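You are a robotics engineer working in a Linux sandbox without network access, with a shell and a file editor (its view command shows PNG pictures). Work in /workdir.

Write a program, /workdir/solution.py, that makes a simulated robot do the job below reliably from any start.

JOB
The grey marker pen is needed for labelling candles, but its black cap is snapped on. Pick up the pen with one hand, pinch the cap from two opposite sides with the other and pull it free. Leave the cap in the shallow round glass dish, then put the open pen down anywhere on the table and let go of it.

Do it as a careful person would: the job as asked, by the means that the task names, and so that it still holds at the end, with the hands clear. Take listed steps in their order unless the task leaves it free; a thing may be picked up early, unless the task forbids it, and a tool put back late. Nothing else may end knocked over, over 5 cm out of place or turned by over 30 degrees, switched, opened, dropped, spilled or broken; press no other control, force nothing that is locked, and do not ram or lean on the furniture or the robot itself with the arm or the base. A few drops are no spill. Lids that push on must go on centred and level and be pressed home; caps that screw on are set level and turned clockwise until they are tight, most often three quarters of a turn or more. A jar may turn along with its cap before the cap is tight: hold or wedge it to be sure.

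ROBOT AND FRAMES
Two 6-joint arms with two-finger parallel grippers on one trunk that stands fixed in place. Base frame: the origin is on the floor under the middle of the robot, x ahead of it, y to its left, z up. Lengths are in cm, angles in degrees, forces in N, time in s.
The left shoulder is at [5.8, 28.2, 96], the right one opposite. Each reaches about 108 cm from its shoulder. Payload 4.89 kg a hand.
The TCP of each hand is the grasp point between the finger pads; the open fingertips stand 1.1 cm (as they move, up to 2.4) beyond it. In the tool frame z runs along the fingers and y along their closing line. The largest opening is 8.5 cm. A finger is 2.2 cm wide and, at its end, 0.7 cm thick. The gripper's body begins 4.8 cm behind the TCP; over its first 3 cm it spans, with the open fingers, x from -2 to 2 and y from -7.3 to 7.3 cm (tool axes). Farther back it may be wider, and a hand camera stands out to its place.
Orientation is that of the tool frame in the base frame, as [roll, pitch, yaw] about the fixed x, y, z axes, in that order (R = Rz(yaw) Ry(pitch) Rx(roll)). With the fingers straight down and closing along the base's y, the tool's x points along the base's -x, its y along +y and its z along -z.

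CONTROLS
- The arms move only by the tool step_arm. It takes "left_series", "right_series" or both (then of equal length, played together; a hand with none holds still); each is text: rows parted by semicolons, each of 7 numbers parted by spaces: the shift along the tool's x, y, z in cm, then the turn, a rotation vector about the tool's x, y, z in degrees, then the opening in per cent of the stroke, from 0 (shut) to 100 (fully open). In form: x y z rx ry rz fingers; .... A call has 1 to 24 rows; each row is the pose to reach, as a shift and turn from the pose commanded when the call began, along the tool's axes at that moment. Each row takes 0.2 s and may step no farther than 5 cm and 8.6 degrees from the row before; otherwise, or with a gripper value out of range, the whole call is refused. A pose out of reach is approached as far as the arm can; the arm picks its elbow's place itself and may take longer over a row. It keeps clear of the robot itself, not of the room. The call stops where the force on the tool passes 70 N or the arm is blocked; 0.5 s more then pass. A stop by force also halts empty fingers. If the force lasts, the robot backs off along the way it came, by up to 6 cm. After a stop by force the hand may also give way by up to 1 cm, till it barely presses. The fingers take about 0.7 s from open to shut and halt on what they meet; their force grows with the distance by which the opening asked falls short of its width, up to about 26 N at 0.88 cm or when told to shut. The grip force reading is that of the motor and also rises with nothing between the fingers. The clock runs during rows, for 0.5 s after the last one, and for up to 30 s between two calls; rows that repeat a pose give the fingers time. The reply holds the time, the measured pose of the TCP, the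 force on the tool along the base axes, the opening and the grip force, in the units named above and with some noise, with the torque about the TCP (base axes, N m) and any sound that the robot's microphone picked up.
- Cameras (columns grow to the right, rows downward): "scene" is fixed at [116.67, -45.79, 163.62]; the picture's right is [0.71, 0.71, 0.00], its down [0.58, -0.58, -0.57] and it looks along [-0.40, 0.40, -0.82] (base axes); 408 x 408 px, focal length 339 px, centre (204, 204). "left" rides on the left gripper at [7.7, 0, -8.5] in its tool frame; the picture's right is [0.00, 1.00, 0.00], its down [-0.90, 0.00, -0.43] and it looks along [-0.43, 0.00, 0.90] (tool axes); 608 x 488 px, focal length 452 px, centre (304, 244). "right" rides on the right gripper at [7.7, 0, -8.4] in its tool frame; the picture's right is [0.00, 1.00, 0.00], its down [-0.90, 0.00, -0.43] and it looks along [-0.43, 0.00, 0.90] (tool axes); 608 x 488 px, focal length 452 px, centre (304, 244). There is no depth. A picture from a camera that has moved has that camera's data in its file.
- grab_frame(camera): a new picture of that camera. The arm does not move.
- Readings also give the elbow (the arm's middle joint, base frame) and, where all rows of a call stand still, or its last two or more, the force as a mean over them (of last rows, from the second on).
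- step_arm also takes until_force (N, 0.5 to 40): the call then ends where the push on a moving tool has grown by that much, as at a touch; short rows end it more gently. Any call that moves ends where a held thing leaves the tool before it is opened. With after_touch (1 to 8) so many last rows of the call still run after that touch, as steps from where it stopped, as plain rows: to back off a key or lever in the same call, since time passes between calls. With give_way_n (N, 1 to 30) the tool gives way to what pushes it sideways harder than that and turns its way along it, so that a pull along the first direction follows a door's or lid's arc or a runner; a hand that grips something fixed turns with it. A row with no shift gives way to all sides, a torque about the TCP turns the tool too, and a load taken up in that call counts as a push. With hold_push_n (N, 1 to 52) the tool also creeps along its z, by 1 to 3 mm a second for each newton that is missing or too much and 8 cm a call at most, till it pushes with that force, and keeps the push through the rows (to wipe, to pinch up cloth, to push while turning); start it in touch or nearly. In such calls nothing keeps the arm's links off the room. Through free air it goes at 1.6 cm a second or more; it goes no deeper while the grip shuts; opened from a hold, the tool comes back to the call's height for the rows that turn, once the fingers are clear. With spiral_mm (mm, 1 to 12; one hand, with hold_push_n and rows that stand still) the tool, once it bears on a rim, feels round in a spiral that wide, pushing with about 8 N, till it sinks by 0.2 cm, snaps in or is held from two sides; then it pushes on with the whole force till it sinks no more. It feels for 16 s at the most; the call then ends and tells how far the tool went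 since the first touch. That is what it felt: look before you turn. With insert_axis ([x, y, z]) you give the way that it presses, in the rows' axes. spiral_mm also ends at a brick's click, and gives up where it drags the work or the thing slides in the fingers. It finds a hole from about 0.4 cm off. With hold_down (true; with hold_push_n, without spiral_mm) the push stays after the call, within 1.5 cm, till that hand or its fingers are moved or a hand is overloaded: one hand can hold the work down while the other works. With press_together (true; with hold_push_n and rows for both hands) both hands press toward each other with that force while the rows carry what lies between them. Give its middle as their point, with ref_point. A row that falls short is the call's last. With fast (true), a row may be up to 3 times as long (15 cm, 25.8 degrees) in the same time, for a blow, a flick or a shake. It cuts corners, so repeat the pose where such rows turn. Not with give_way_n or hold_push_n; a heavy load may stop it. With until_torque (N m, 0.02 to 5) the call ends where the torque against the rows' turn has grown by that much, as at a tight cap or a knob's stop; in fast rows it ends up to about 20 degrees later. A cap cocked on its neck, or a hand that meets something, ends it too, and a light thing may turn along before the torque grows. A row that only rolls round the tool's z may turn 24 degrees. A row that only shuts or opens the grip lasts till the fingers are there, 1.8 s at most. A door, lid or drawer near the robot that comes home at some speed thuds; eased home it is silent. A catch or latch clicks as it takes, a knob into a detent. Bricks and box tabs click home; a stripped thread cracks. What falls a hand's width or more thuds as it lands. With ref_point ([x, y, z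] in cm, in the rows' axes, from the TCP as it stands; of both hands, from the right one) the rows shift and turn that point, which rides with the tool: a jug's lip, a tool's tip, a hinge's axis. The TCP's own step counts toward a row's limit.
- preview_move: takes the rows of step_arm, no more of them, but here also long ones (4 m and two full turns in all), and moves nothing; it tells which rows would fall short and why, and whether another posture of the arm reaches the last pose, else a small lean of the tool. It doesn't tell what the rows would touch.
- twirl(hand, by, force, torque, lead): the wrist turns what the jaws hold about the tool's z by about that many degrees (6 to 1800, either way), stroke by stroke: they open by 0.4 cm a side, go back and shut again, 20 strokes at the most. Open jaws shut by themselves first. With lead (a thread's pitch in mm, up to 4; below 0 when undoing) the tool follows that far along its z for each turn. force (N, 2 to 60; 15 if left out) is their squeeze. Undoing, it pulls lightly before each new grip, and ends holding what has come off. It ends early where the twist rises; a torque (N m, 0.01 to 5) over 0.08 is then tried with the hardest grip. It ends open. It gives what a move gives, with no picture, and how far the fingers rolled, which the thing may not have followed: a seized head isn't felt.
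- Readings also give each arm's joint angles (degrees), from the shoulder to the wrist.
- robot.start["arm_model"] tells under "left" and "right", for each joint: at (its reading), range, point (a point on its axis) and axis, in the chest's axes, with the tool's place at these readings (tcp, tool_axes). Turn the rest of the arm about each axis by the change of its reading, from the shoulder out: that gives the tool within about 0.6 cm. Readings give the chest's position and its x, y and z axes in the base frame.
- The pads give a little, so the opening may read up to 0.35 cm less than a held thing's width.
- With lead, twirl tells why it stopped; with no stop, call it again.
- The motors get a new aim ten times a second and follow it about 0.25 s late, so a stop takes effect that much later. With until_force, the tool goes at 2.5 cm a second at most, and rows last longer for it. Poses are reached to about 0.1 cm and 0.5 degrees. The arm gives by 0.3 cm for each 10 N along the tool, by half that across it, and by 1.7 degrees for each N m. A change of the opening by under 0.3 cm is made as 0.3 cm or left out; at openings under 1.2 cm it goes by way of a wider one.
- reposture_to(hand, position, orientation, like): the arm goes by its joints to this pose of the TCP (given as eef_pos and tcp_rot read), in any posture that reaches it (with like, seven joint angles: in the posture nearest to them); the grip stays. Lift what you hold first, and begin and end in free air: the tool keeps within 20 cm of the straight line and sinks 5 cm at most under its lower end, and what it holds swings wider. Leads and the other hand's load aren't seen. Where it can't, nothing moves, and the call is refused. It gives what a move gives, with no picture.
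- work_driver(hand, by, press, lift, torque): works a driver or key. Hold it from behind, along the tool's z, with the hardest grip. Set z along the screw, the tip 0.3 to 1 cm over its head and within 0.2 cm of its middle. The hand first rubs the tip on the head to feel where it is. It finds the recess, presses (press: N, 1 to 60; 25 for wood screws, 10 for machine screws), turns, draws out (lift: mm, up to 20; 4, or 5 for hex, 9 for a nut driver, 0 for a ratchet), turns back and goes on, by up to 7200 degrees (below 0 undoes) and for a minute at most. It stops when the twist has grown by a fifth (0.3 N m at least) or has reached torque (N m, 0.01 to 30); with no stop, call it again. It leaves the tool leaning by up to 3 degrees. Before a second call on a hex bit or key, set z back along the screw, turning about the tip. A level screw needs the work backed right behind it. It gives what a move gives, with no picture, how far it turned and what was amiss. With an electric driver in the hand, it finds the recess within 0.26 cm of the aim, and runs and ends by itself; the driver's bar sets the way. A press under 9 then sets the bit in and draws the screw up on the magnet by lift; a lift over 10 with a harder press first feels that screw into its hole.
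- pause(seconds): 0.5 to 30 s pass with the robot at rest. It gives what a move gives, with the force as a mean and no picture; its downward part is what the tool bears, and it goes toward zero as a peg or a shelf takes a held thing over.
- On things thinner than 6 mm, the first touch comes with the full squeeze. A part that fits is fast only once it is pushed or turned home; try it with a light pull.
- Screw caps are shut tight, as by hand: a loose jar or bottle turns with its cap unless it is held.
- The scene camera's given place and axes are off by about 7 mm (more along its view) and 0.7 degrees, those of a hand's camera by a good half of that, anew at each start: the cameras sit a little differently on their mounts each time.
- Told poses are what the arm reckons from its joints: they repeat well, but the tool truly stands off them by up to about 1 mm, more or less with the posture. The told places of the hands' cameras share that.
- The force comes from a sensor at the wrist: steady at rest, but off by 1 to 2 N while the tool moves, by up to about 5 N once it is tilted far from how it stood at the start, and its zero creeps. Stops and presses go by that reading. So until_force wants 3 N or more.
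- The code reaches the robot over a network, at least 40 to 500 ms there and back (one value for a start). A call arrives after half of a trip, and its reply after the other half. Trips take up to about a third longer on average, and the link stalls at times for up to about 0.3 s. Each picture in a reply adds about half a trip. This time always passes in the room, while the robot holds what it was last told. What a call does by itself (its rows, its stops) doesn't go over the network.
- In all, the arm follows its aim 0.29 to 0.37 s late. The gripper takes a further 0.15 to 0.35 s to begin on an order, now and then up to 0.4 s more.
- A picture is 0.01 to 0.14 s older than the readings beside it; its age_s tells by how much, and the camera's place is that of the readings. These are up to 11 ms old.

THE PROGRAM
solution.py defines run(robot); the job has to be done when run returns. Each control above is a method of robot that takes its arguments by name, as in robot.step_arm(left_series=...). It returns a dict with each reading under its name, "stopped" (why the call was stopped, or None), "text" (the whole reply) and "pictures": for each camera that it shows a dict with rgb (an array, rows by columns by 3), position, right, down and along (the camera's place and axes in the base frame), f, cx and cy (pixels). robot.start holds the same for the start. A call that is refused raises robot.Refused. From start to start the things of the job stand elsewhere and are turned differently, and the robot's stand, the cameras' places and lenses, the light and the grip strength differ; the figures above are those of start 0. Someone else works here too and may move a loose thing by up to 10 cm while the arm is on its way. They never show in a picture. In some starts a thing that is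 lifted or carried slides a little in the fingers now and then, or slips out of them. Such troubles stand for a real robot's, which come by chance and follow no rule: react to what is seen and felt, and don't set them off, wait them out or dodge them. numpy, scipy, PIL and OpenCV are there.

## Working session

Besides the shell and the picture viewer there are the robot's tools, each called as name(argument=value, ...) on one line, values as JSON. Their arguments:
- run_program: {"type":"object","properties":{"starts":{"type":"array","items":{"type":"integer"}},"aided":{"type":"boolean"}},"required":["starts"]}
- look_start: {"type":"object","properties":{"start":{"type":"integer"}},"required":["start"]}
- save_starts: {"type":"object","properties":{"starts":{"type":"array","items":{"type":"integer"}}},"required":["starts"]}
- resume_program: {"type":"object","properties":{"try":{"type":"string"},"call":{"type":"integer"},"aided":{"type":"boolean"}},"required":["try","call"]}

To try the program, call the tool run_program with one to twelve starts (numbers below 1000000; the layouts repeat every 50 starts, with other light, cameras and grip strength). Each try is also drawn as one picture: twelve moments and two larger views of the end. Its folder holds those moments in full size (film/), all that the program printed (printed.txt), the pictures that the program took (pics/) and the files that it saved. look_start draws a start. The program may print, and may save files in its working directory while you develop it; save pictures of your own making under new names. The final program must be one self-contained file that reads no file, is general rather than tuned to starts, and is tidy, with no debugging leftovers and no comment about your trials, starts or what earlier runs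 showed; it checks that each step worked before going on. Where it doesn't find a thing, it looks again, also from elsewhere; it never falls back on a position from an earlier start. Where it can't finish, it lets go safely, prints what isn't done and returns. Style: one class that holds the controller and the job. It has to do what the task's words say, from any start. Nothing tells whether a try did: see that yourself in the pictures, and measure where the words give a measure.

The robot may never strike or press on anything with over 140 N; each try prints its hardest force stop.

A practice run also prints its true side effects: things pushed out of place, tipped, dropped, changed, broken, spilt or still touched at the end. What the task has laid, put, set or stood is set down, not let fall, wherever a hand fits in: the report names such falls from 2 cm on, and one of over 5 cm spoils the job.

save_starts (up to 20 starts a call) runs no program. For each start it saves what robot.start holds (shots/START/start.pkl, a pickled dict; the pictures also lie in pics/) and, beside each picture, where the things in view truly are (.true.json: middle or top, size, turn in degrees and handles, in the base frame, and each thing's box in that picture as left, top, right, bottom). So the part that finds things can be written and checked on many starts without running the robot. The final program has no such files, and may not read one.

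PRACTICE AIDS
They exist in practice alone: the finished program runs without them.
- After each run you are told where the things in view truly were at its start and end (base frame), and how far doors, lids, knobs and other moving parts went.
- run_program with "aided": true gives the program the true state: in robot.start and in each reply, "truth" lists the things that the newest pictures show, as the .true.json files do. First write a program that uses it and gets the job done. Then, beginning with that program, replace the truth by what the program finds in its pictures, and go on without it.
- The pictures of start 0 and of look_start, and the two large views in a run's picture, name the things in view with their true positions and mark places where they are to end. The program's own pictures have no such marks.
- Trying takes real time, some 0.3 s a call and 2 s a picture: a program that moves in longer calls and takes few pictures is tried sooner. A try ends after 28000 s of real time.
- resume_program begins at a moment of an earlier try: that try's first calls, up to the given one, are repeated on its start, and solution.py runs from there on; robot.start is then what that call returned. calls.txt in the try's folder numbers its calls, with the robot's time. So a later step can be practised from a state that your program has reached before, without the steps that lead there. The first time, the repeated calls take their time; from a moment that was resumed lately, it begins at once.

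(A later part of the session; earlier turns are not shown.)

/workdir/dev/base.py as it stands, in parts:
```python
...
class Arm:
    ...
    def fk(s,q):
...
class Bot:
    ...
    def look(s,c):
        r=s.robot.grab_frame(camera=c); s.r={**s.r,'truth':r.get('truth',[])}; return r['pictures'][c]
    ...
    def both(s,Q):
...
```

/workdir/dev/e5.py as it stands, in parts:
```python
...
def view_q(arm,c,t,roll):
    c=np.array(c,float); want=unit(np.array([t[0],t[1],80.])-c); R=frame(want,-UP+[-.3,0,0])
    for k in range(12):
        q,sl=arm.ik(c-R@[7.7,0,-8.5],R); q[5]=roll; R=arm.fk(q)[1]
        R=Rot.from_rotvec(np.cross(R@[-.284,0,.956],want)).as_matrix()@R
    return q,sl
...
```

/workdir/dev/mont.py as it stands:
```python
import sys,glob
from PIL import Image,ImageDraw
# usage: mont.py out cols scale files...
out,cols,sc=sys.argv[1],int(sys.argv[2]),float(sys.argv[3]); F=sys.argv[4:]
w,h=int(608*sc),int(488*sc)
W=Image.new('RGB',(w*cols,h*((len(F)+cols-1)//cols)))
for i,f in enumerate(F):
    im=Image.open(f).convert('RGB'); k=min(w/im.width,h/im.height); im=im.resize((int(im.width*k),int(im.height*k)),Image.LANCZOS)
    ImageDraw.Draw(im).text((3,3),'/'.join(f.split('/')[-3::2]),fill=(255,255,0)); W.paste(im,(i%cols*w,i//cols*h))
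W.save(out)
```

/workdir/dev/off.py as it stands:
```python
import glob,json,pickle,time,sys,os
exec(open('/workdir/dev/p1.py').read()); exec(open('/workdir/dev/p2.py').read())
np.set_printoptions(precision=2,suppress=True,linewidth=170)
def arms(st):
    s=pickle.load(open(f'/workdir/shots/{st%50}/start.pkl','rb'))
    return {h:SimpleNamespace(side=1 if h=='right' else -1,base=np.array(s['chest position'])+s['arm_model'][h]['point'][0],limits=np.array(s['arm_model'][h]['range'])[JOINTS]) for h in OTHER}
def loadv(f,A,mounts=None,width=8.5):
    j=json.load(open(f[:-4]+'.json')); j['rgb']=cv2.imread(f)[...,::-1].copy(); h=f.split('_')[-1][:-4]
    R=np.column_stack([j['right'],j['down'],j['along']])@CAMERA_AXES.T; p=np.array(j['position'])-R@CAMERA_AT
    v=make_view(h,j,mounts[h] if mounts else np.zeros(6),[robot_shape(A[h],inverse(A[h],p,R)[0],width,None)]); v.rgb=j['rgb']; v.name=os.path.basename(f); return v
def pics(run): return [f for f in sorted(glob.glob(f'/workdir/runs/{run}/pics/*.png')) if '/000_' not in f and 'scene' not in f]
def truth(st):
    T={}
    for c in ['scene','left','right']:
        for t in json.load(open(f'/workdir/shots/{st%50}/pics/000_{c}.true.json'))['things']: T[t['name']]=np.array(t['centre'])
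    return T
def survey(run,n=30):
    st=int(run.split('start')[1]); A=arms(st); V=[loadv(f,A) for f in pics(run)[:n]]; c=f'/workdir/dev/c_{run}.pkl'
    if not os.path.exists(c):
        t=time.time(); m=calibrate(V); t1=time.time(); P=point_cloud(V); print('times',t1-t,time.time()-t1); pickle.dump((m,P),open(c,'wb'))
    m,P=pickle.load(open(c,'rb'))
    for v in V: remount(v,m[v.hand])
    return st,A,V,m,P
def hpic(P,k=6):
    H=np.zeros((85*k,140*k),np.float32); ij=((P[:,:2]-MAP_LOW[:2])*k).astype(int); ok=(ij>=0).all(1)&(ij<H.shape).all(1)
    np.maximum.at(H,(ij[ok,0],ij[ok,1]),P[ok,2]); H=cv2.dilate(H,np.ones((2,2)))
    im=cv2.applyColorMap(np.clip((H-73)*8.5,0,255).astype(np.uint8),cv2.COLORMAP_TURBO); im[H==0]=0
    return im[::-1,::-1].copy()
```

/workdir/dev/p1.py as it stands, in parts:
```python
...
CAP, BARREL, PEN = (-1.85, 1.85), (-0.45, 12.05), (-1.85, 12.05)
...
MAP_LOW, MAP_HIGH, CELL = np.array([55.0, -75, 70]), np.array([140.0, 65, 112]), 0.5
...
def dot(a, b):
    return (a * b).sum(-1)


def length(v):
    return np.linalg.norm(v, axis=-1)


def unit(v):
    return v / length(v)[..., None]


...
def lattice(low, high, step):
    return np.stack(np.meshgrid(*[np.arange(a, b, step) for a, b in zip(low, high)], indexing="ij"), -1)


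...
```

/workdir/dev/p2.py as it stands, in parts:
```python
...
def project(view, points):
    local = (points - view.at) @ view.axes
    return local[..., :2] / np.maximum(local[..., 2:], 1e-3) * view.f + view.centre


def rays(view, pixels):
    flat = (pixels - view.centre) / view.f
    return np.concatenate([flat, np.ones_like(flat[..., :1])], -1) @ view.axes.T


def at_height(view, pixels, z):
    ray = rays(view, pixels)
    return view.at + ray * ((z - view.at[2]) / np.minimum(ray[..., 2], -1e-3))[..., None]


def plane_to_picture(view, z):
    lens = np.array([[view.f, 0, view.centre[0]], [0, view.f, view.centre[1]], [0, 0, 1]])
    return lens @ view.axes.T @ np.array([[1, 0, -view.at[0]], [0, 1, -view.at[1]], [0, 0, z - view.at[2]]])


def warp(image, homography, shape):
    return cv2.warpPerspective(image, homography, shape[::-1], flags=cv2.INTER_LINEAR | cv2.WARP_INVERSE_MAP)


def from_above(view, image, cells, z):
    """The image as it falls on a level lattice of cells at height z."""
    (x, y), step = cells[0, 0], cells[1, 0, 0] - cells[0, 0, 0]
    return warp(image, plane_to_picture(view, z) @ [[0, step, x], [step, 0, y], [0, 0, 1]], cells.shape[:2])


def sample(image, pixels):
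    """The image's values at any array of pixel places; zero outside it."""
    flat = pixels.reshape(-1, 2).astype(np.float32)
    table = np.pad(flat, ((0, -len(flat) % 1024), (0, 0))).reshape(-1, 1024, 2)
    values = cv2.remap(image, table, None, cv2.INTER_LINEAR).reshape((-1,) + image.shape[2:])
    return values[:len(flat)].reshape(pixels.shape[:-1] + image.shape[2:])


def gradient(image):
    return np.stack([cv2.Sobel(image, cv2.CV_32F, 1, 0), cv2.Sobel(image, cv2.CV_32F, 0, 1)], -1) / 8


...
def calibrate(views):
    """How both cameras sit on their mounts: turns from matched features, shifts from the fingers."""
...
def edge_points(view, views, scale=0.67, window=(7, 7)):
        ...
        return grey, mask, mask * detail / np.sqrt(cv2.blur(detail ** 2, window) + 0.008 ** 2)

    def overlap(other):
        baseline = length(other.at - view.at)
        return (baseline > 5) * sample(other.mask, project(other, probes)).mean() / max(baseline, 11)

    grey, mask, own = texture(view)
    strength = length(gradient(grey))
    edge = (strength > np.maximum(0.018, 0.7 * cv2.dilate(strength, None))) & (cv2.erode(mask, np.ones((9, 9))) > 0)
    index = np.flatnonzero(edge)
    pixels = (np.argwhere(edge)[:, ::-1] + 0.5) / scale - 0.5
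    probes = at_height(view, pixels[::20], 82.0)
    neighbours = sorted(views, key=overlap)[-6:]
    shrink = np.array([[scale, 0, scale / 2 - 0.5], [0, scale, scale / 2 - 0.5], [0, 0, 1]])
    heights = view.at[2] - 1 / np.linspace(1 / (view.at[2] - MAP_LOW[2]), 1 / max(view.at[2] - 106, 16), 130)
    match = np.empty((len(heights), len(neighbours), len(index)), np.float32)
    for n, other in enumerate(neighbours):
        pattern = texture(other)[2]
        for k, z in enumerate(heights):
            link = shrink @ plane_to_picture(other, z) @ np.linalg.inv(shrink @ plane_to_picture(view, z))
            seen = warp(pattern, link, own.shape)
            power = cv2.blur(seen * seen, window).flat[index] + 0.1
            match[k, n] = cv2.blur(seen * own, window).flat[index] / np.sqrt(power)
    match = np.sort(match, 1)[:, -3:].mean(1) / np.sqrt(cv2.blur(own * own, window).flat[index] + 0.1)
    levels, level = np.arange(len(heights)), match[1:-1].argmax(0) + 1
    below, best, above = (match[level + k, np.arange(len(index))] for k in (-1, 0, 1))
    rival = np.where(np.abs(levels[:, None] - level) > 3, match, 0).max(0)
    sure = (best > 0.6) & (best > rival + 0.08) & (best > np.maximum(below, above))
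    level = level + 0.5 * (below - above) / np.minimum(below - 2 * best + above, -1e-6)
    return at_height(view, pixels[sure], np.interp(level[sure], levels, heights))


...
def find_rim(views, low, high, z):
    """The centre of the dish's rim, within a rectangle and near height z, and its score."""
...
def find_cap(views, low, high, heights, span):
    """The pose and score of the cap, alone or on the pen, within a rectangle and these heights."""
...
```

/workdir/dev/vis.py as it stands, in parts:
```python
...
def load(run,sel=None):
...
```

View /tmp/m.png

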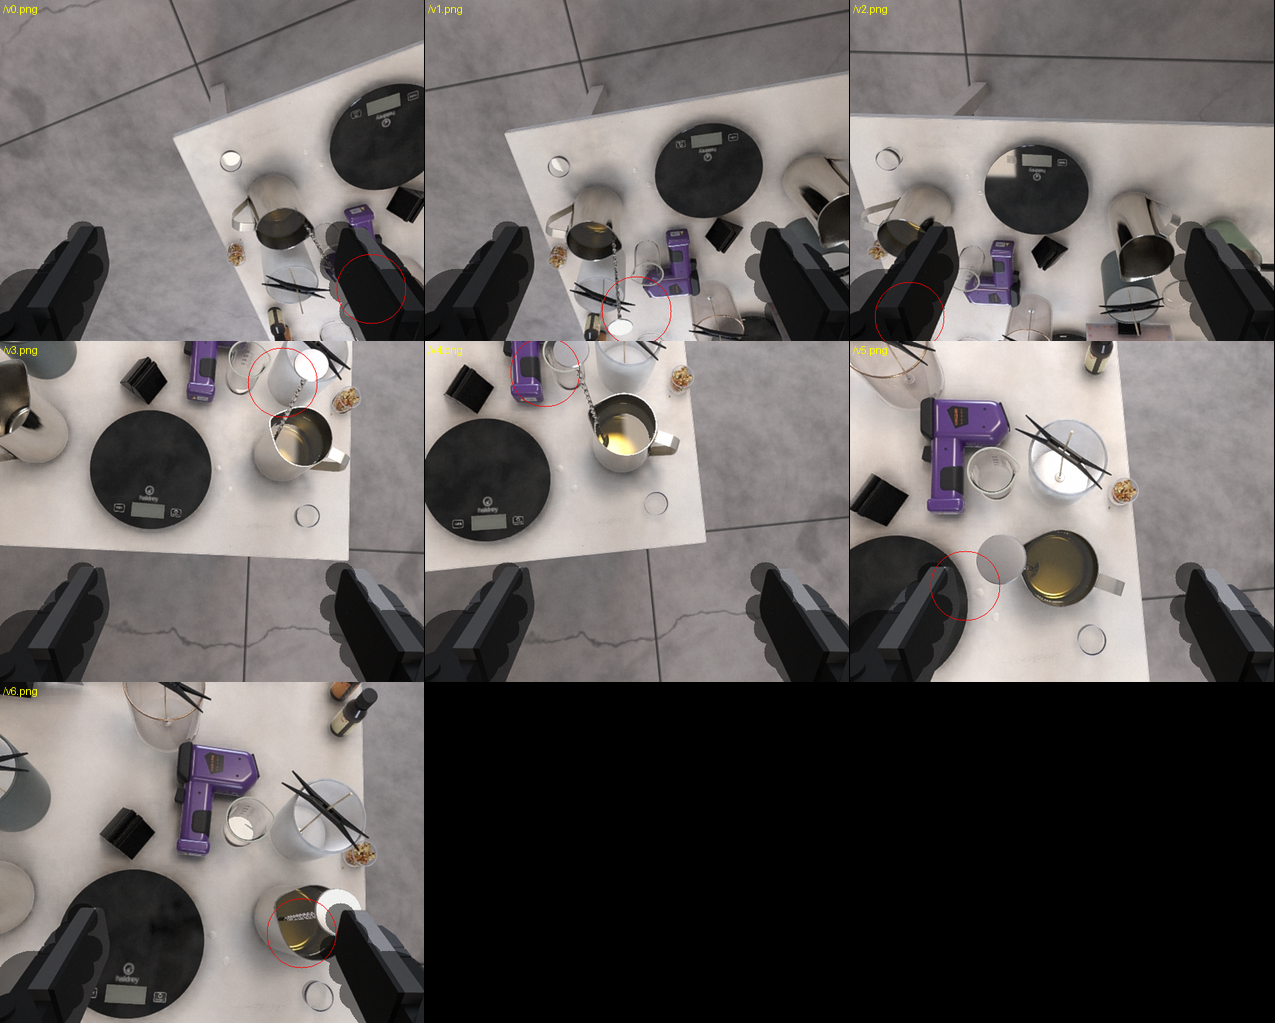

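```bash
cd /workdir; cat > /tmp/t5.py <<'E'
exec(open('dev/off.py').read())
def vote(V,thr=.03,need=.8,nmin=4):
    cells=lattice(MAP_LOW[:2],MAP_HIGH[:2],.25); E=[]
    for v in V:
        g=np.sqrt((gradient(v.log)**2).sum(-1).max(-1)); e=np.clip((cv2.dilate(g,np.ones((2,2)))-.3*thr)/(.7*thr),0,1)
        m=cv2.erode(v.mask,np.ones((5,5))); E.append(np.dstack([e*m,m]).astype(np.float32))
    P=[]
    for z in np.arange(74,108,.3):
        s=sum(from_above(v,e,cells,z) for v,e in zip(V,E))
        ok=(s[...,0]>need*s[...,1]+.5)&(s[...,1]>=nmin); P.append(np.c_[cells[ok],np.full(ok.sum(),z)])
    return np.concatenate(P),E
for k,run in enumerate(sys.argv[1:]):
    st,A,V,m,P=survey(run); t=time.time(); Q,E=vote(V); print(time.time()-t,len(Q))
    cv2.imwrite(f'/tmp/h{k}.png',hpic(Q)[:360]); cv2.imwrite(f'/tmp/e{k}.png',E[12][...,0]*255)
E
python3 /tmp/t5.py 011_start{1,8,10,12}; python3 dev/mont.py /tmp/m.png 2 1 /tmp/h{0,1,2,3}.png /tmp/e{0,2}.png
```

```text
10.373971462249756 301340
9.680566787719727 316037
9.846856117248535 440179
9.722381353378296 428034[ WARN:0@11.333] global loadsave.cpp:1063 imwrite_ Unsupported depth image for selected encoder is fallbacked to CV_8U.
```

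View /tmp/m.png

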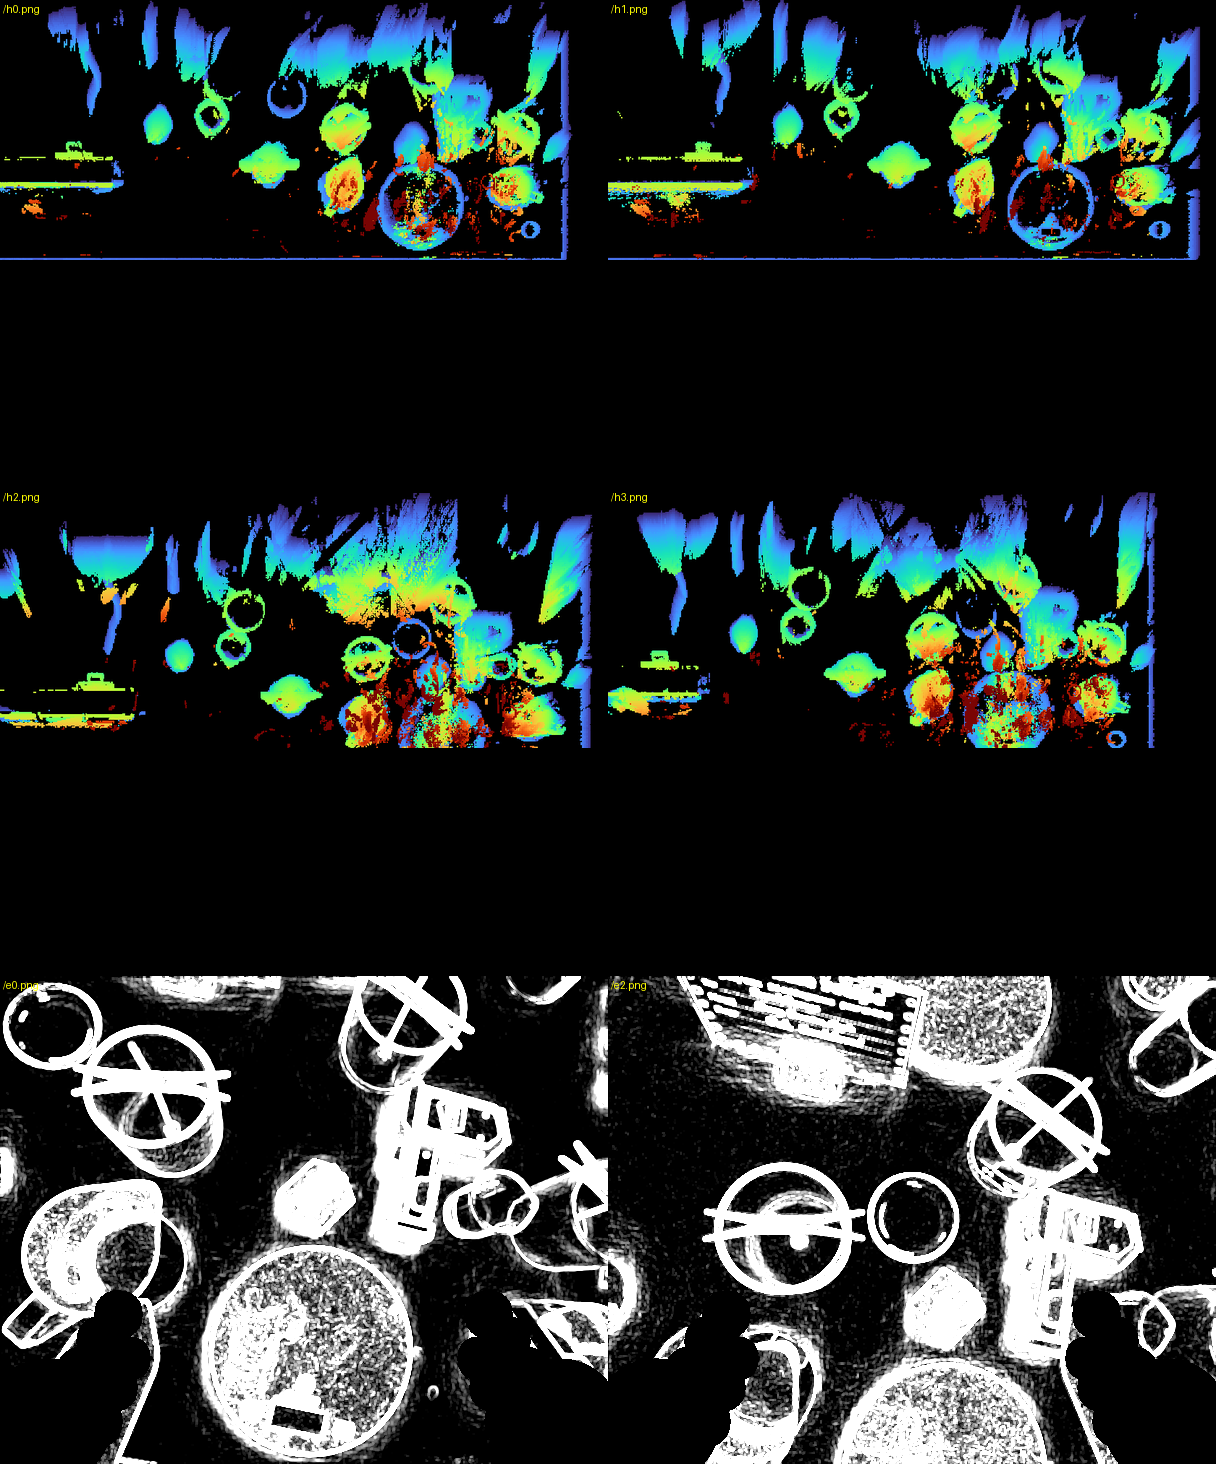

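```bash
cd /workdir; cat > /tmp/t5.py <<'E'
exec(open('dev/off.py').read())
def vote(V,need=.6,nmin=3.5):
    cells=lattice(MAP_LOW[:2],MAP_HIGH[:2],.25); E=[]; N=[]
    for v in V:
        g=gradient(cv2.GaussianBlur(np.sqrt(v.rgb.astype(np.float32)+10).mean(-1),(0,0),.8)); gi=(g*1000).astype(np.int16)
        edge=cv2.Canny(gi[...,0].copy(),gi[...,1].copy(),70,130,L2gradient=True)
        d,idx=ndimage.distance_transform_edt(edge==0,return_indices=True); m=cv2.erode(v.mask,np.ones((5,5)))
        E.append(np.dstack([np.clip(2.4-d,0,1)*m,m]).astype(np.float32))
        t=g[idx[0],idx[1]][...,::-1]*[1,-1]; px=np.stack([idx[1],idx[0]],-1).astype(float)
        N.append(unit(np.cross(rays(v,px),rays(v,px+unit(t)))).astype(np.float32))
    P=[]
    for z in np.arange(74,108,.3):
        s=sum(from_above(v,e,cells,z) for v,e in zip(V,E))
        ok=(s[...,0]>need*s[...,1])&(s[...,0]>=nmin); P.append(np.c_[cells[ok],np.full(ok.sum(),z)])
    P=np.concatenate(P); print(len(P))
    U=[project(v,P) for v in V]; W=np.stack([sample(e,u) for e,u in zip(E,U)],1); n=np.stack([sample(a,np.round(u)) for a,u in zip(N,U)],1)
    w=W[...,0]
    for k in range(3):
        val,vec=np.linalg.eigh(np.einsum('pv,pvi,pvj->pij',w,n,n)); miss=dot(n,vec[:,None,:,0]); w=W[...,0]*np.exp(-(miss/.13)**2)
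    val=np.linalg.eigvalsh(np.einsum('pv,pvi,pvj->pij',w,n,n))
    ok=(w.sum(1)>need*W[...,1].sum(1)+.8)&(w.sum(1)>nmin)&(val[:,1]>.06)
    Q=P[ok]; Q=Q[cKDTree(Q).query_ball_point(Q,.7,return_length=True)>=10]
    return Q,E
for k,run in enumerate(sys.argv[1:]):
    st,A,V,m,P=survey(run); t=time.time(); Q,E=vote(V); print(time.time()-t,len(Q))
    cv2.imwrite(f'/tmp/h{k}.png',hpic(Q)[:400]); cv2.imwrite(f'/tmp/e{k}.png',(E[12][:400,:,0]*255).astype(np.uint8))
cv2.imwrite('/tmp/m.png',np.vstack([np.hstack([cv2.imread(f'/tmp/h{k}.png') for k in r]) for r in((0,1),(2,3))]))
E
python3 /tmp/t5.py 011_start{1,8,10,12}
```

```text
594654
16.622132539749146 18696
595649
14.792178392410278 19238
1077437
20.746217727661133 25176
753559
18.981931447982788 19396
```

View /tmp/m.png

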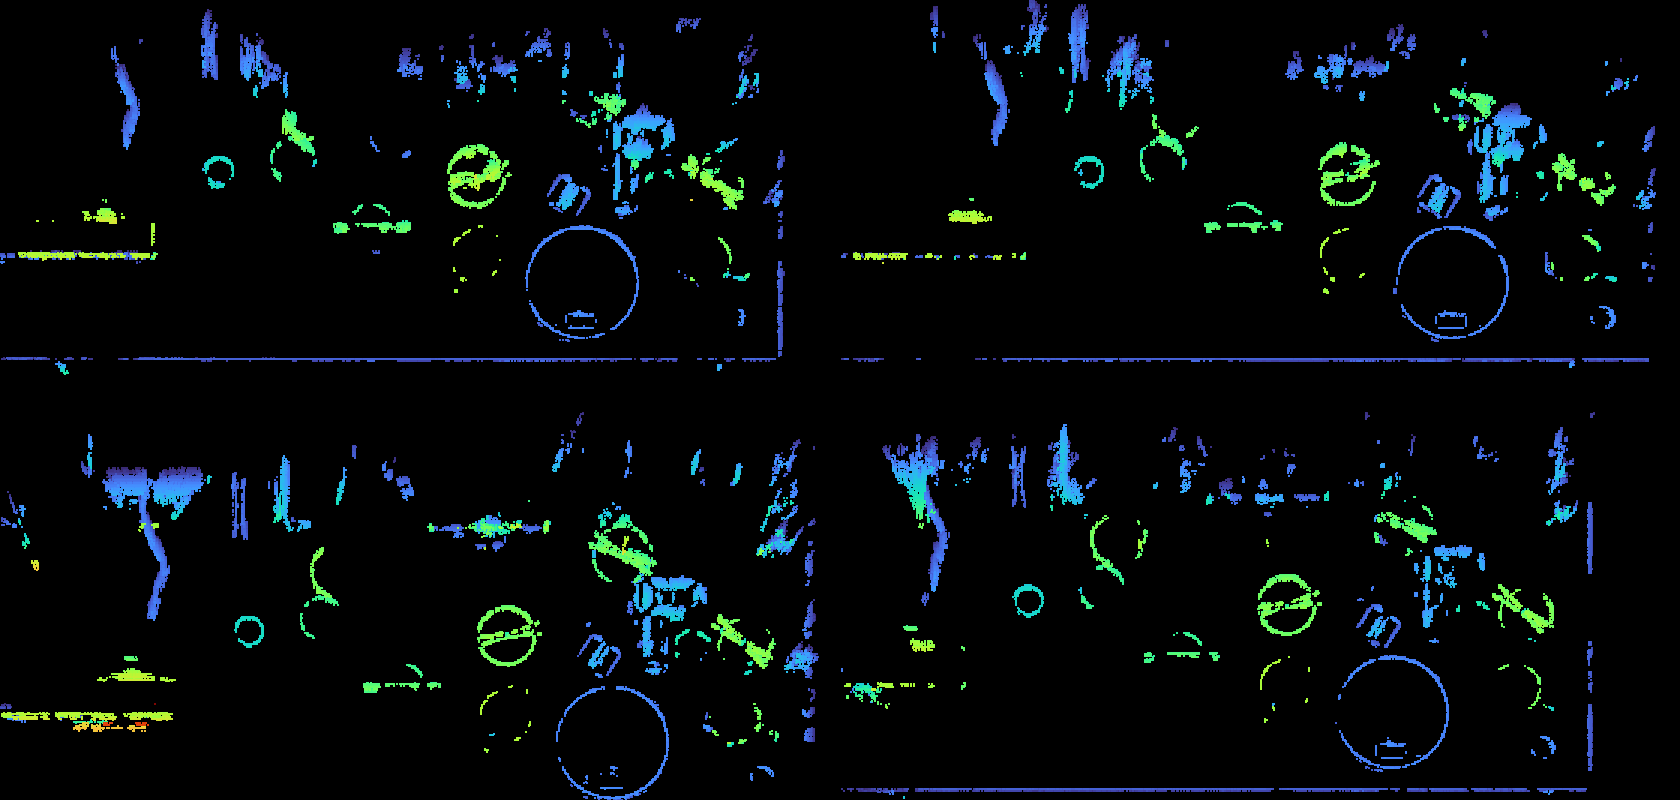

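```bash
cd /workdir; cat > /tmp/t1.py <<'E'
exec(open('dev/vis.py').read())
exec(open('dev/e5.py').read())
st=pickle.load(open('shots/0/start.pkl','rb'))
a=Arm(st,'right')
for c,t,roll in (((74,-27,134),(86,-27),168),((78,-27,134),(90,-27),168),((94,-27,128),(106,-27),168),((98,-27,128),(110,-27),168)):
    q,sl=view_q(a,c,t,roll); p,R,J=a.fk(q); print(q,sl,p,R[:,2])
E
python3 /tmp/t1.py
```

```text
[ -0.86   7.75  80.6  117.05  86.27 168.  ] 19.352415974854857 [ 71.5  -28.01 122.85] [ 0.48  0.06 -0.88]
[ -0.81  13.3   73.95 115.95  86.28 168.  ] 16.401513848795815 [ 75.5  -28.01 122.85] [ 0.48  0.06 -0.88]
[ -0.66  37.28  48.59 116.08  86.3  168.  ] 7.224381003349961 [ 91.8  -28.02 116.79] [ 0.5   0.06 -0.86]
[ -0.63  45.35  34.69 110.26  86.31 168.  ] 3.709938463181871 [ 95.8  -28.03 116.79] [ 0.5   0.06 -0.86]
```

```bash
cd /workdir; cat > /tmp/s.py <<'E'
def run(robot):
    b=Bot(robot)
    RINGS=((((7.5,81,117.5,90,168),(14,73,115.5,90,168)),-4.4),(((36,51,117,90,168),(45,35,110,90,168)),3.5))
    b.both({h:np.array([-20,10,80,92,90,0.]) for h in('left','right')})
    for h in('right','left'):
        for i,(p,step) in enumerate(RINGS):
            for k in range(-5,6):
                b.both({h:np.r_[-k*step,p[k%2]]*[1,1,1,1,1,b.arm[h].s]}); b.look(h)
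        b.both({h:np.array([-20,10,80,92,90,0.])})
E
cat dev/base.py /tmp/s.py > solution.py
```

```text
(no output)
```

run_program(starts=[1,8,10,17], aided=true)

```text
start 1: the program ran to its end; ended at 85 s after 95 calls; force stops 0; side effects: none; picture: runs/012_start1/film.png
truly, at the start (base frame, cm): marker pen middle [102.0, 2.2, 85.0], turned 0.0 degrees; glass dish middle [117.8, -1.2, 76.7], turned 0.0 degrees; round scale power key middle [86.2, -36.2, 77.8], slid to -0.0 (shut 0.0, open 0.1); round scale tare key middle [86.4, -27.7, 77.8], slid to -0.0 (shut 0.0, open 0.1); bar spoon middle [97.1, -48.9, 88.8], turned -116.0 degrees; round scale middle [92.7, -32.1, 76.9], turned -92.0 degrees; tall steel jug middle [95.7, -13.6, 82.1], turned -29.0 degrees; shallow plastic cup middle [86.8, -57.1, 77.1], turned -90.0 degrees; small steel jug middle [96.1, -54.2, 81.1], turned 67.0 degrees
truly, at the end (base frame, cm): marker pen middle [102.0, 2.2, 85.0], turned 0.0 degrees; glass dish middle [117.8, -1.2, 76.7], turned 0.0 degrees; bar spoon middle [97.1, -48.9, 88.8], turned -116.0 degrees; shallow plastic cup middle [86.8, -57.1, 77.1], turned -90.0 degrees; round scale power key middle [86.2, -36.2, 77.8], slid to -0.0 (shut 0.0, open 0.1)
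truly, parts that move: round scale power key slides from 0 (shut) to 1 (open) mm: -0 at the start, -0 to -0 on the way, -0 at the end; round scale tare key slides from 0 (shut) to 1 (open) mm: -0 at the start, -0 to -0 on the way, -0 at the end; thermometer trigger slides from 0 (shut) to 5 (open) mm: -0 at the start, -0 to -0 on the way, -0 at the end

start 8: the program ran to its end; ended at 88 s after 95 calls; force stops 0; side effects: none; picture: runs/012_start8/film.png
truly, at the start (base frame, cm): marker pen middle [102.0, -2.8, 85.0], turned 0.0 degrees; glass dish middle [122.1, -25.0, 76.7], turned 1.0 degrees; round scale tare key middle [86.4, -32.7, 77.8], slid to -0.0 (shut 0.0, open 0.1); round scale power key middle [86.2, -41.2, 77.8], slid to -0.0 (shut 0.0, open 0.1)
truly, at the end (base frame, cm): marker pen middle [102.0, -2.8, 85.0], turned 0.0 degrees; glass dish middle [122.1, -25.0, 76.7], turned 1.0 degrees; bar spoon middle [97.1, -53.9, 88.8], turned -116.0 degrees; round scale power key middle [86.2, -41.2, 77.8], slid to -0.0 (shut 0.0, open 0.1)
truly, parts that move: round scale tare key slides from 0 (shut) to 1 (open) mm: -0 at the start, -0 to -0 on the way, -0 at the end; round scale power key slides from 0 (shut) to 1 (open) mm: -0 at the start, -0 to -0 on the way, -0 at the end; thermometer trigger slides from 0 (shut) to 5 (open) mm: -0 at the start, -0 to -0 on the way, -0 at the end

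start 10: the program ran to its end; ended at 92 s after 95 calls; force stops 0; side effects: none; picture: runs/012_start10/film.png
truly, at the start (base frame, cm): marker pen middle [92.0, -2.8, 85.0], turned 0.0 degrees; glass dish middle [105.0, -29.9, 76.7], turned -90.0 degrees; round scale tare key middle [76.4, -32.7, 77.8], slid to -0.0 (shut 0.0, open 0.1); round scale power key middle [76.2, -41.2, 77.8], slid to -0.0 (shut 0.0, open 0.1); tall steel jug middle [85.7, -18.6, 82.1], turned -29.0 degrees; round scale middle [82.7, -37.1, 76.9], turned -92.0 degrees; bar spoon middle [87.1, -53.9, 88.8], turned -116.0 degrees; wick holder middle [100.6, -19.7, 86.5], turned -78.0 degrees; card stand middle [97.0, -34.8, 77.7], turned -34.0 degrees; wick middle [100.5, -19.5, 84.5], turned -90.0 degrees; small steel jug middle [86.1, -59.2, 81.1], turned 67.0 degrees; grey candle jar middle [100.5, -19.5, 81.1], turned -90.0 degrees; shallow plastic cup middle [76.8, -62.1, 77.1], turned -90.0 degrees; glass beaker middle [98.6, -50.4, 79.6], turned -80.0 degrees
truly, at the end (base frame, cm): marker pen middle [92.0, -2.8, 85.0], turned 0.0 degrees; glass dish middle [105.0, -29.9, 76.7], turned -90.0 degrees; bar spoon middle [87.1, -53.9, 88.8], turned -116.0 degrees; round scale power key middle [76.2, -41.2, 77.8], slid to -0.0 (shut 0.0, open 0.1); small steel jug middle [86.1, -59.2, 81.1], turned 67.0 degrees; shallow plastic cup middle [76.8, -62.1, 77.1], turned -90.0 degrees; round scale tare key middle [76.4, -32.7, 77.8], slid to -0.0 (shut 0.0, open 0.1); round scale middle [82.7, -37.1, 76.9], turned -92.0 degrees; hot plate plug middle [94.7, 43.0, 83.8], turned 90.0 degrees
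truly, parts that move: round scale tare key slides from 0 (shut) to 1 (open) mm: -0 at the start, -0 to -0 on the way, -0 at the end; round scale power key slides from 0 (shut) to 1 (open) mm: -0 at the start, -0 to -0 on the way, -0 at the end; thermometer trigger slides from 0 (shut) to 5 (open) mm: -0 at the start, -0 to -0 on the way, -0 at the end

start 17: the program ran to its end; ended at 102 s after 95 calls; force stops 0; side effects: none; picture: runs/012_start17/film.png
truly, at the start (base frame, cm): marker pen middle [97.0, 2.2, 85.0], turned 0.0 degrees; glass dish middle [110.0, -24.8, 76.7], turned -90.0 degrees; round scale tare key middle [81.4, -27.7, 77.8], slid to -0.0 (shut 0.0, open 0.1); round scale power key middle [81.2, -36.2, 77.8], slid to -0.0 (shut 0.0, open 0.1)
truly, at the end (base frame, cm): marker pen middle [97.0, 2.2, 85.0], turned 0.0 degrees; glass dish middle [110.0, -24.8, 76.7], turned -90.0 degrees; bar spoon middle [92.1, -48.8, 88.8], turned -116.0 degrees; shallow plastic cup middle [81.9, -57.1, 77.1], turned -90.0 degrees; round scale power key middle [81.2, -36.2, 77.8], slid to -0.0 (shut 0.0, open 0.1); small steel jug middle [91.1, -54.2, 81.1], turned 67.0 degrees
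truly, parts that move: round scale tare key slides from 0 (shut) to 1 (open) mm: -0 at the start, -0 to -0 on the way, -0 at the end; round scale power key slides from 0 (shut) to 1 (open) mm: -0 at the start, -0 to -0 on the way, -0 at the end; thermometer trigger slides from 0 (shut) to 5 (open) mm: -0 at the start, -0 to -0 on the way, -0 at the end
```

```bash
cd /workdir; cat > /tmp/t6.py <<'E'
exec(open('dev/off.py').read())
cv2.setNumThreads(1)
def edge_points(view, views, scale=0.67, window=(7, 7), NB=4, TOP=2, LV=90, THR=.65):
    def texture(of):
        grey = cv2.GaussianBlur(of.grey.astype(np.float32), (0, 0), 0.6)
        grey = np.log(cv2.resize(grey, None, fx=scale, fy=scale, interpolation=cv2.INTER_AREA) + 25)
        mask = cv2.resize(of.mask, grey.shape[::-1], interpolation=cv2.INTER_NEAREST)
        detail = grey - cv2.GaussianBlur(grey, (0, 0), 2.5)
        return grey, mask, mask * detail / np.sqrt(cv2.blur(detail ** 2, window) + 0.008 ** 2)
    grey, mask, own = texture(view)
    strength = length(gradient(grey))
    edge = (strength > np.maximum(0.016, 0.7 * cv2.dilate(strength, None))) & (cv2.erode(mask, np.ones((9, 9))) > 0)
    index = np.flatnonzero(edge)
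    pixels = (np.argwhere(edge)[:, ::-1] + 0.5) / scale - 0.5
    neighbours = sorted([v for v in views if length(v.at-view.at)>3], key=lambda v:length(v.at-view.at))[:NB]
    shrink = np.array([[scale, 0, scale / 2 - 0.5], [0, scale, scale / 2 - 0.5], [0, 0, 1]])
    heights = view.at[2] - 1 / np.linspace(1 / (view.at[2] - 40), 1 / max(view.at[2] - 106, 16), LV)
    match = np.empty((len(heights), len(neighbours), len(index)), np.float32)
    for n, other in enumerate(neighbours):
        pattern = texture(other)[2]
        for k, z in enumerate(heights):
            link = shrink @ plane_to_picture(other, z) @ np.linalg.inv(shrink @ plane_to_picture(view, z))
            seen = warp(pattern, link, own.shape)
            power = cv2.blur(seen * seen, window).ravel()[index] + 0.1
            match[k, n] = cv2.blur(seen * own, window).ravel()[index] / np.sqrt(power)
    match = np.sort(match, 1)[:, -TOP:].mean(1) / np.sqrt(cv2.blur(own * own, window).flat[index] + 0.1)
    levels, level = np.arange(len(heights)), match[1:-1].argmax(0) + 1
    below, best, above = (match[level + k, np.arange(len(index))] for k in (-1, 0, 1))
    rival = np.where(np.abs(levels[:, None] - level) > 4, match, 0).max(0)
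    sure = (best > THR) & (best > rival + 0.08) & (best > np.maximum(below, above))
    level = level + 0.5 * (below - above) / np.minimum(below - 2 * best + above, -1e-6)
    return at_height(view, pixels[sure], np.interp(level[sure], levels, heights))
for run in sys.argv[1:]:
    st=int(run.split('start')[1]); A=arms(st); V=[loadv(f,A) for f in pics(run)]; t=time.time(); m=calibrate(V); print(run,time.time()-t,m); t=time.time()
    C=[edge_points(v,V) for v in V]; print(time.time()-t); pickle.dump((m,C),open(f'/tmp/C{st}.pkl','wb'))
E
(python3 /tmp/t6.py 012_start{1,8} & python3 /tmp/t6.py 012_start{10,17}; wait)
cat > /tmp/t7.py <<'E'
exec(open('dev/off.py').read())
I=[]
for st in (1,8,10,17):
    m,clouds=pickle.load(open(f'/tmp/C{st}.pkl','rb')); points=np.concatenate(clouds)
    votes = sum(cKDTree(cloud).query(points, distance_upper_bound=0.45)[0] < 1 for cloud in clouds)
    P=points[(votes>=int(sys.argv[1]))&(points>MAP_LOW).all(1)&(points<MAP_HIGH).all(1)]; I.append(hpic(P)[:450]); Q=P-np.r_[truth(st)['marker pen'][:2],0]
    w=Q[length(Q[:,:2]-[8.5,-16.7])<1.5]; s=Q[length(Q[:,:2]-[-4.5,-50])<3]
    print(st,len(P),'wick',np.histogram(w[:,2],np.arange(87,95))[0],'spoon',np.histogram(s[:,2],np.arange(88,105,2))[0])
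cv2.imwrite('/tmp/m.png',np.vstack([np.hstack(I[:2]),np.hstack(I[2:])]))
E
python3 /tmp/t7.py 3;python3 /tmp/t7.py 4
```

```text
012_start10 10.094843864440918 {'left': array([-0.54,  0.16, -0.27, -0.13,  0.14,  0.01]), 'right': array([ 0.1 , -0.18, -0.1 ,  0.14,  0.29, -0.03])}
30.24820828437805
012_start17 11.575369596481323 {'left': array([-0.29,  0.1 , -0.45,  0.03, -0.02,  0.12]), 'right': array([ 0.34, -0.43, -0.27,  0.07, -0.01,  0.1 ])}
29.846351861953735
012_start1 13.164285898208618 {'left': array([ 0.1 , -0.01, -0.21,  0.31,  0.21, -0.17]), 'right': array([-0.32,  0.02,  0.31, -0.03, -0.26, -0.11])}
29.81940269470215
012_start8 12.649988889694214 {'left': array([-0.25,  0.03, -0.51, -0.46, -0.13, -0.09]), 'right': array([-0.19,  0.05, -0.25,  0.35, -0.01,  0.33])}
29.047313690185547
1 223947 wick [124   5   0   0  24   0   0] spoon [141  81  46   0   0   0 191   0]
8 220882 wick [ 3  0  0  0 44  0  0] spoon [193  82  22  14  24   0 513   0]
10 277513 wick [209   0   3   0   0   0   0] spoon [ 52  10  59   0   0   0 477   0]
17 265417 wick [50  3  0  0 31  2  0] spoon [ 73   0   0   0   0   0 591   0]
1 199148 wick [95  0  0  0  0  0  0] spoon [126  76   7   0   0   0  86   0]
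8 198119 wick [ 3  0  0  0 44  0  0] spoon [184  60   1   0   0   0 475   0]
10 254647 wick [205   0   0   0   0   0   0] spoon [  0   0   0   0   0   0 457   0]
17 245176 wick [41  0  0  0 30  2  0] spoon [ 54   0   0   0   0   0 565   0]
```

View /tmp/m.png

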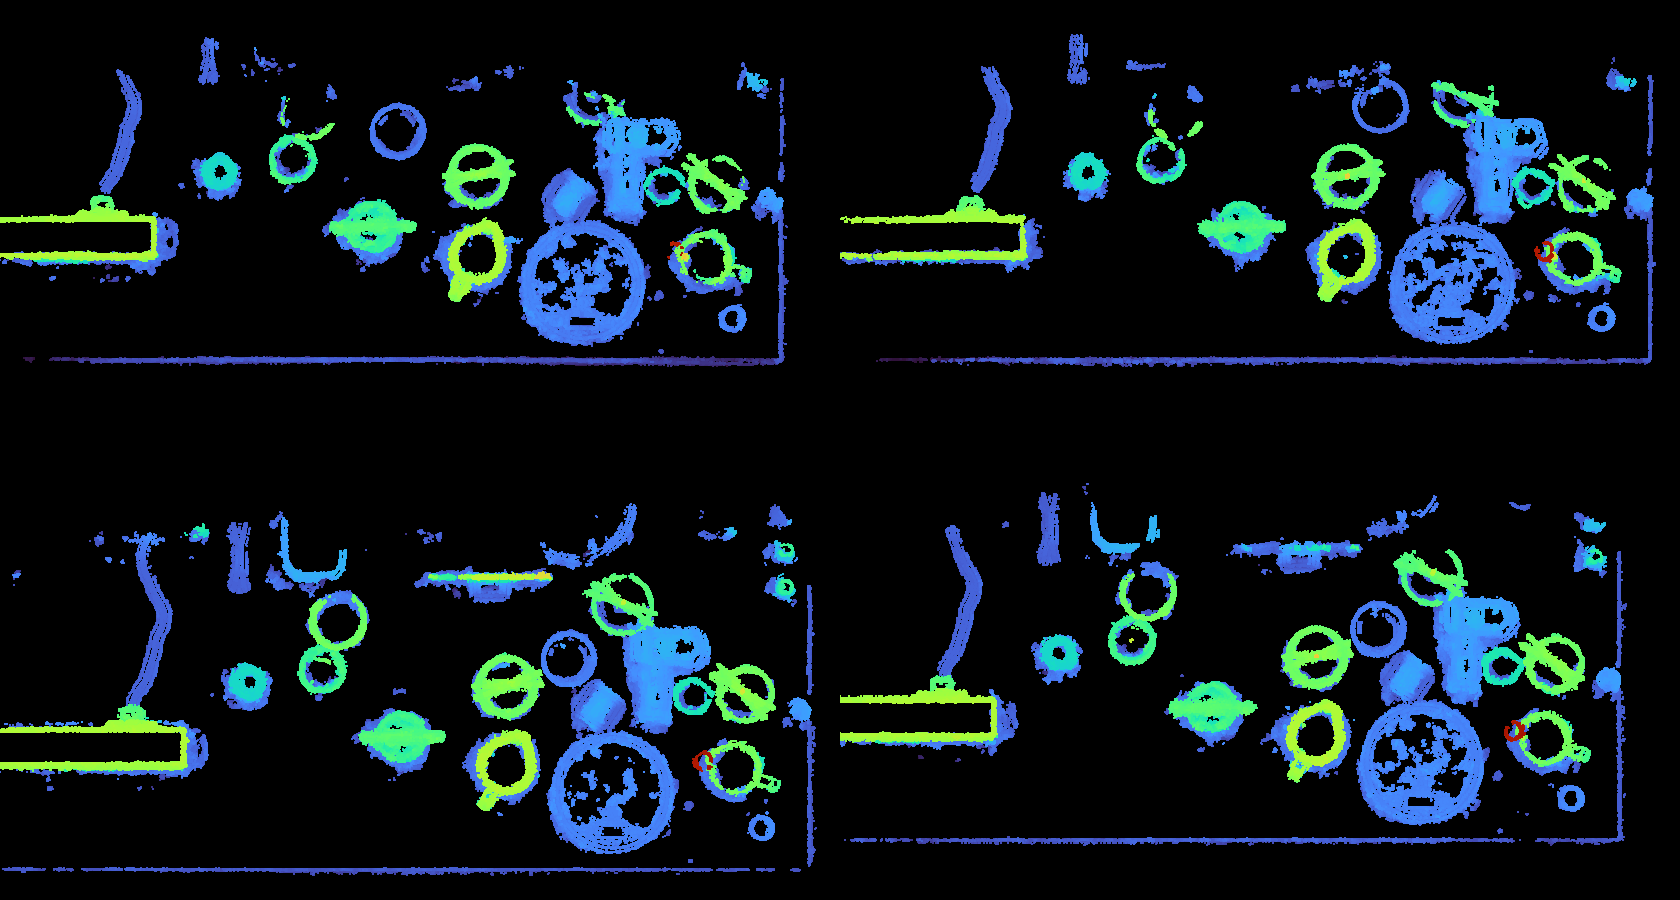

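```bash
cd /workdir; python3 - <<'E'
s=open('dev/p2.py').read()
s=s.replace('''    def overlap(other):
        baseline = length(other.at - view.at)
        return (baseline > 5) * sample(other.mask, project(other, probes)).mean() / max(baseline, 11)

''','')
s=s.replace('np.maximum(0.018,','np.maximum(0.016,')
s=s.replace('''    probes = at_height(view, pixels[::20], 82.0)
    neighbours = sorted(views, key=overlap)[-6:]
''','''    neighbours = sorted(views, key=lambda other: length(other.at - view.at))[1:5]
''')
s=s.replace("1 / (view.at[2] - MAP_LOW[2]), 1 / max(view.at[2] - 106, 16), 130)","1 / (view.at[2] - 40), 1 / max(view.at[2] - 106, 16), 90)")
s=s.replace("np.sort(match, 1)[:, -3:]","np.sort(match, 1)[:, -2:]").replace("- level) > 3, match","- level) > 4, match").replace("(best > 0.6)","(best > 0.65)").replace(".flat[index]",".ravel()[index]")
open('dev/p2.py','w').write(s)
s=open('dev/off.py').read().replace("def survey(run,n=30)","def survey(run,n=44)")
open('dev/off.py','w').write(s)
E
cat > /tmp/t8.py <<'E'
exec(open('dev/off.py').read())
cv2.setNumThreads(1)
import builtins
def spy(fits,key):
    if isinstance(fits,list): print('   ',[ (f[0],round(float(f[1]),2)) for f in sorted(fits,key=lambda f:-f[1])[:3]])
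    return builtins.max(fits,key=key)
def max(*a,**k): return spy(a[0],k['key']) if k else builtins.max(*a)
for run in sys.argv[1:]:
    st,A,V,m,P=survey(run); T=truth(st); print(run,T['marker pen'],T['glass dish'])
    print(np.histogram(P[:,2],np.arange(74,79,.2))[0])
    t=time.time(); r=find_rim(V,(70,-60),(132,50),77.25); print(' dish',r[0]-T['glass dish'],r[1],time.time()-t)
    t=time.time(); r=find_cap(V,(70,-60),(132,50),76+np.arange(.5,14,.6),PEN); print(' pen',r[0]-np.r_[T['marker pen']+[0,5.8,0],-90,0],r[1],time.time()-t,flush=True)
E
python3 /tmp/t8.py 012_start{1,8} >/tmp/a & python3 /tmp/t8.py 012_start{10,17} >/tmp/b; wait; cat /tmp/a /tmp/b
```

```text
times 13.924433708190918 32.58566737174988
012_start1 [102.    2.2  85. ] [117.8  -1.2  76.7]
[  941  1100  1366  2021  2436  2928  3633  4565  6398  8914 10778 12097 12095 10576  8887  8424  9445  9725  7184  4569  3307  3026  3582  3992]
    [(array([118.02,  -1.41,  77.04]), 0.76), (array([ 97.38, -14.58,  77.15]), 0.4), (array([102.22,   2.85,  76.58]), 0.31)]
 dish [ 0.22 -0.21  0.34] 0.7640145458195006 3.834794521331787
    [(array([102.03,   7.9 ,  85.05, 263.45, -20.44]), 0.78), (array([130.8 ,  29.91,  76.61, 175.78,  -4.64]), 0.66), (array([124.82, -33.01,  85.54, 236.75, -10.27]), 0.63)]
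 pen [  0.03  -0.1    0.05 353.45 -20.44] 0.7817888700045073 6.014186382293701
times 12.59907341003418 24.687026500701904
012_start8 [102.   -2.8  85. ] [122.1 -25.   76.7]
[  611   722  1219  1906  2504  3131  4179  5105  6052  7713  9148 11580 11129  9204  7397  8639 11631 11840  7444  4478  3628  3566  3594  3667]
    [(array([122.2 , -25.13,  77.02]), 0.64), (array([ 97.31, -19.5 ,  77.16]), 0.37), (array([102.1 ,  -2.06,  76.7 ]), 0.31)]
 dish [ 0.1  -0.13  0.32] 0.6398945512442753 3.055474281311035
    [(array([102.02,   3.03,  84.81, 263.11, -22.55]), 0.79), (array([130.84,  25.12,  76.56,   3.19, -10.79]), 0.7), (array([124.98, -37.93,  85.1 , 241.1 ,  -4.8 ]), 0.61)]
 pen [  0.02   0.03  -0.19 353.11 -22.55] 0.7924892132098859 5.2502121925354
times 12.220277070999146 32.43047332763672
012_start10 [92.  -2.8 85. ] [105.  -29.9  76.7]
[  118   185   276   409   602  1084  2312  4140  6066  7062 10481 17446 15447 11727  9540  8245  9129 13138 13028  5785  3536  3315  3755  4564]
    [(array([105.03, -29.87,  77.5 ]), 0.9), (array([ 87.27, -19.4 ,  77.33]), 0.44), (array([92.07, -2.01, 77.42]), 0.3)]
 dish [0.03 0.03 0.8 ] 0.896028182530167 3.5641045570373535
    [(array([ 91.98,   3.02,  85.22, 270.25, -16.84]), 0.78), (array([121.23,  25.  ,  76.36,   0.51,  -2.4 ]), 0.64), (array([95.22, 43.1 , 85.27, 93.27, 10.79]), 0.59)]
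 pen [ -0.02   0.02   0.22 360.25 -16.84] 0.7848629878117488 6.214431047439575
times 11.274429082870483 25.164926528930664
012_start17 [97.   2.2 85. ] [110.  -24.8  76.7]
[   94   177   415   764  1134  1616  2618  3635  5479  8194 12561 15896 14908 11852  8816  8456 10338 13830 13596  7534  4644  3653  3873  4628]
    [(array([109.96, -24.78,  77.44]), 0.88), (array([ 92.2 , -14.36,  77.5 ]), 0.43), (array([96.98,  3.01, 77.38]), 0.31)]
 dish [-0.04  0.02  0.74] 0.875140280389982 2.859316349029541
    [(array([ 96.91,   7.99,  85.33, 269.55,  -4.54]), 0.78), (array([125.94,  30.05,  76.4 ,   1.84,  -8.08]), 0.65), (array([127.54,  29.99,  76.29,   1.71,  -4.88]), 0.63)]
 pen [ -0.09  -0.01   0.33 359.55  -4.54] 0.7826264601487379 4.682934999465942
```

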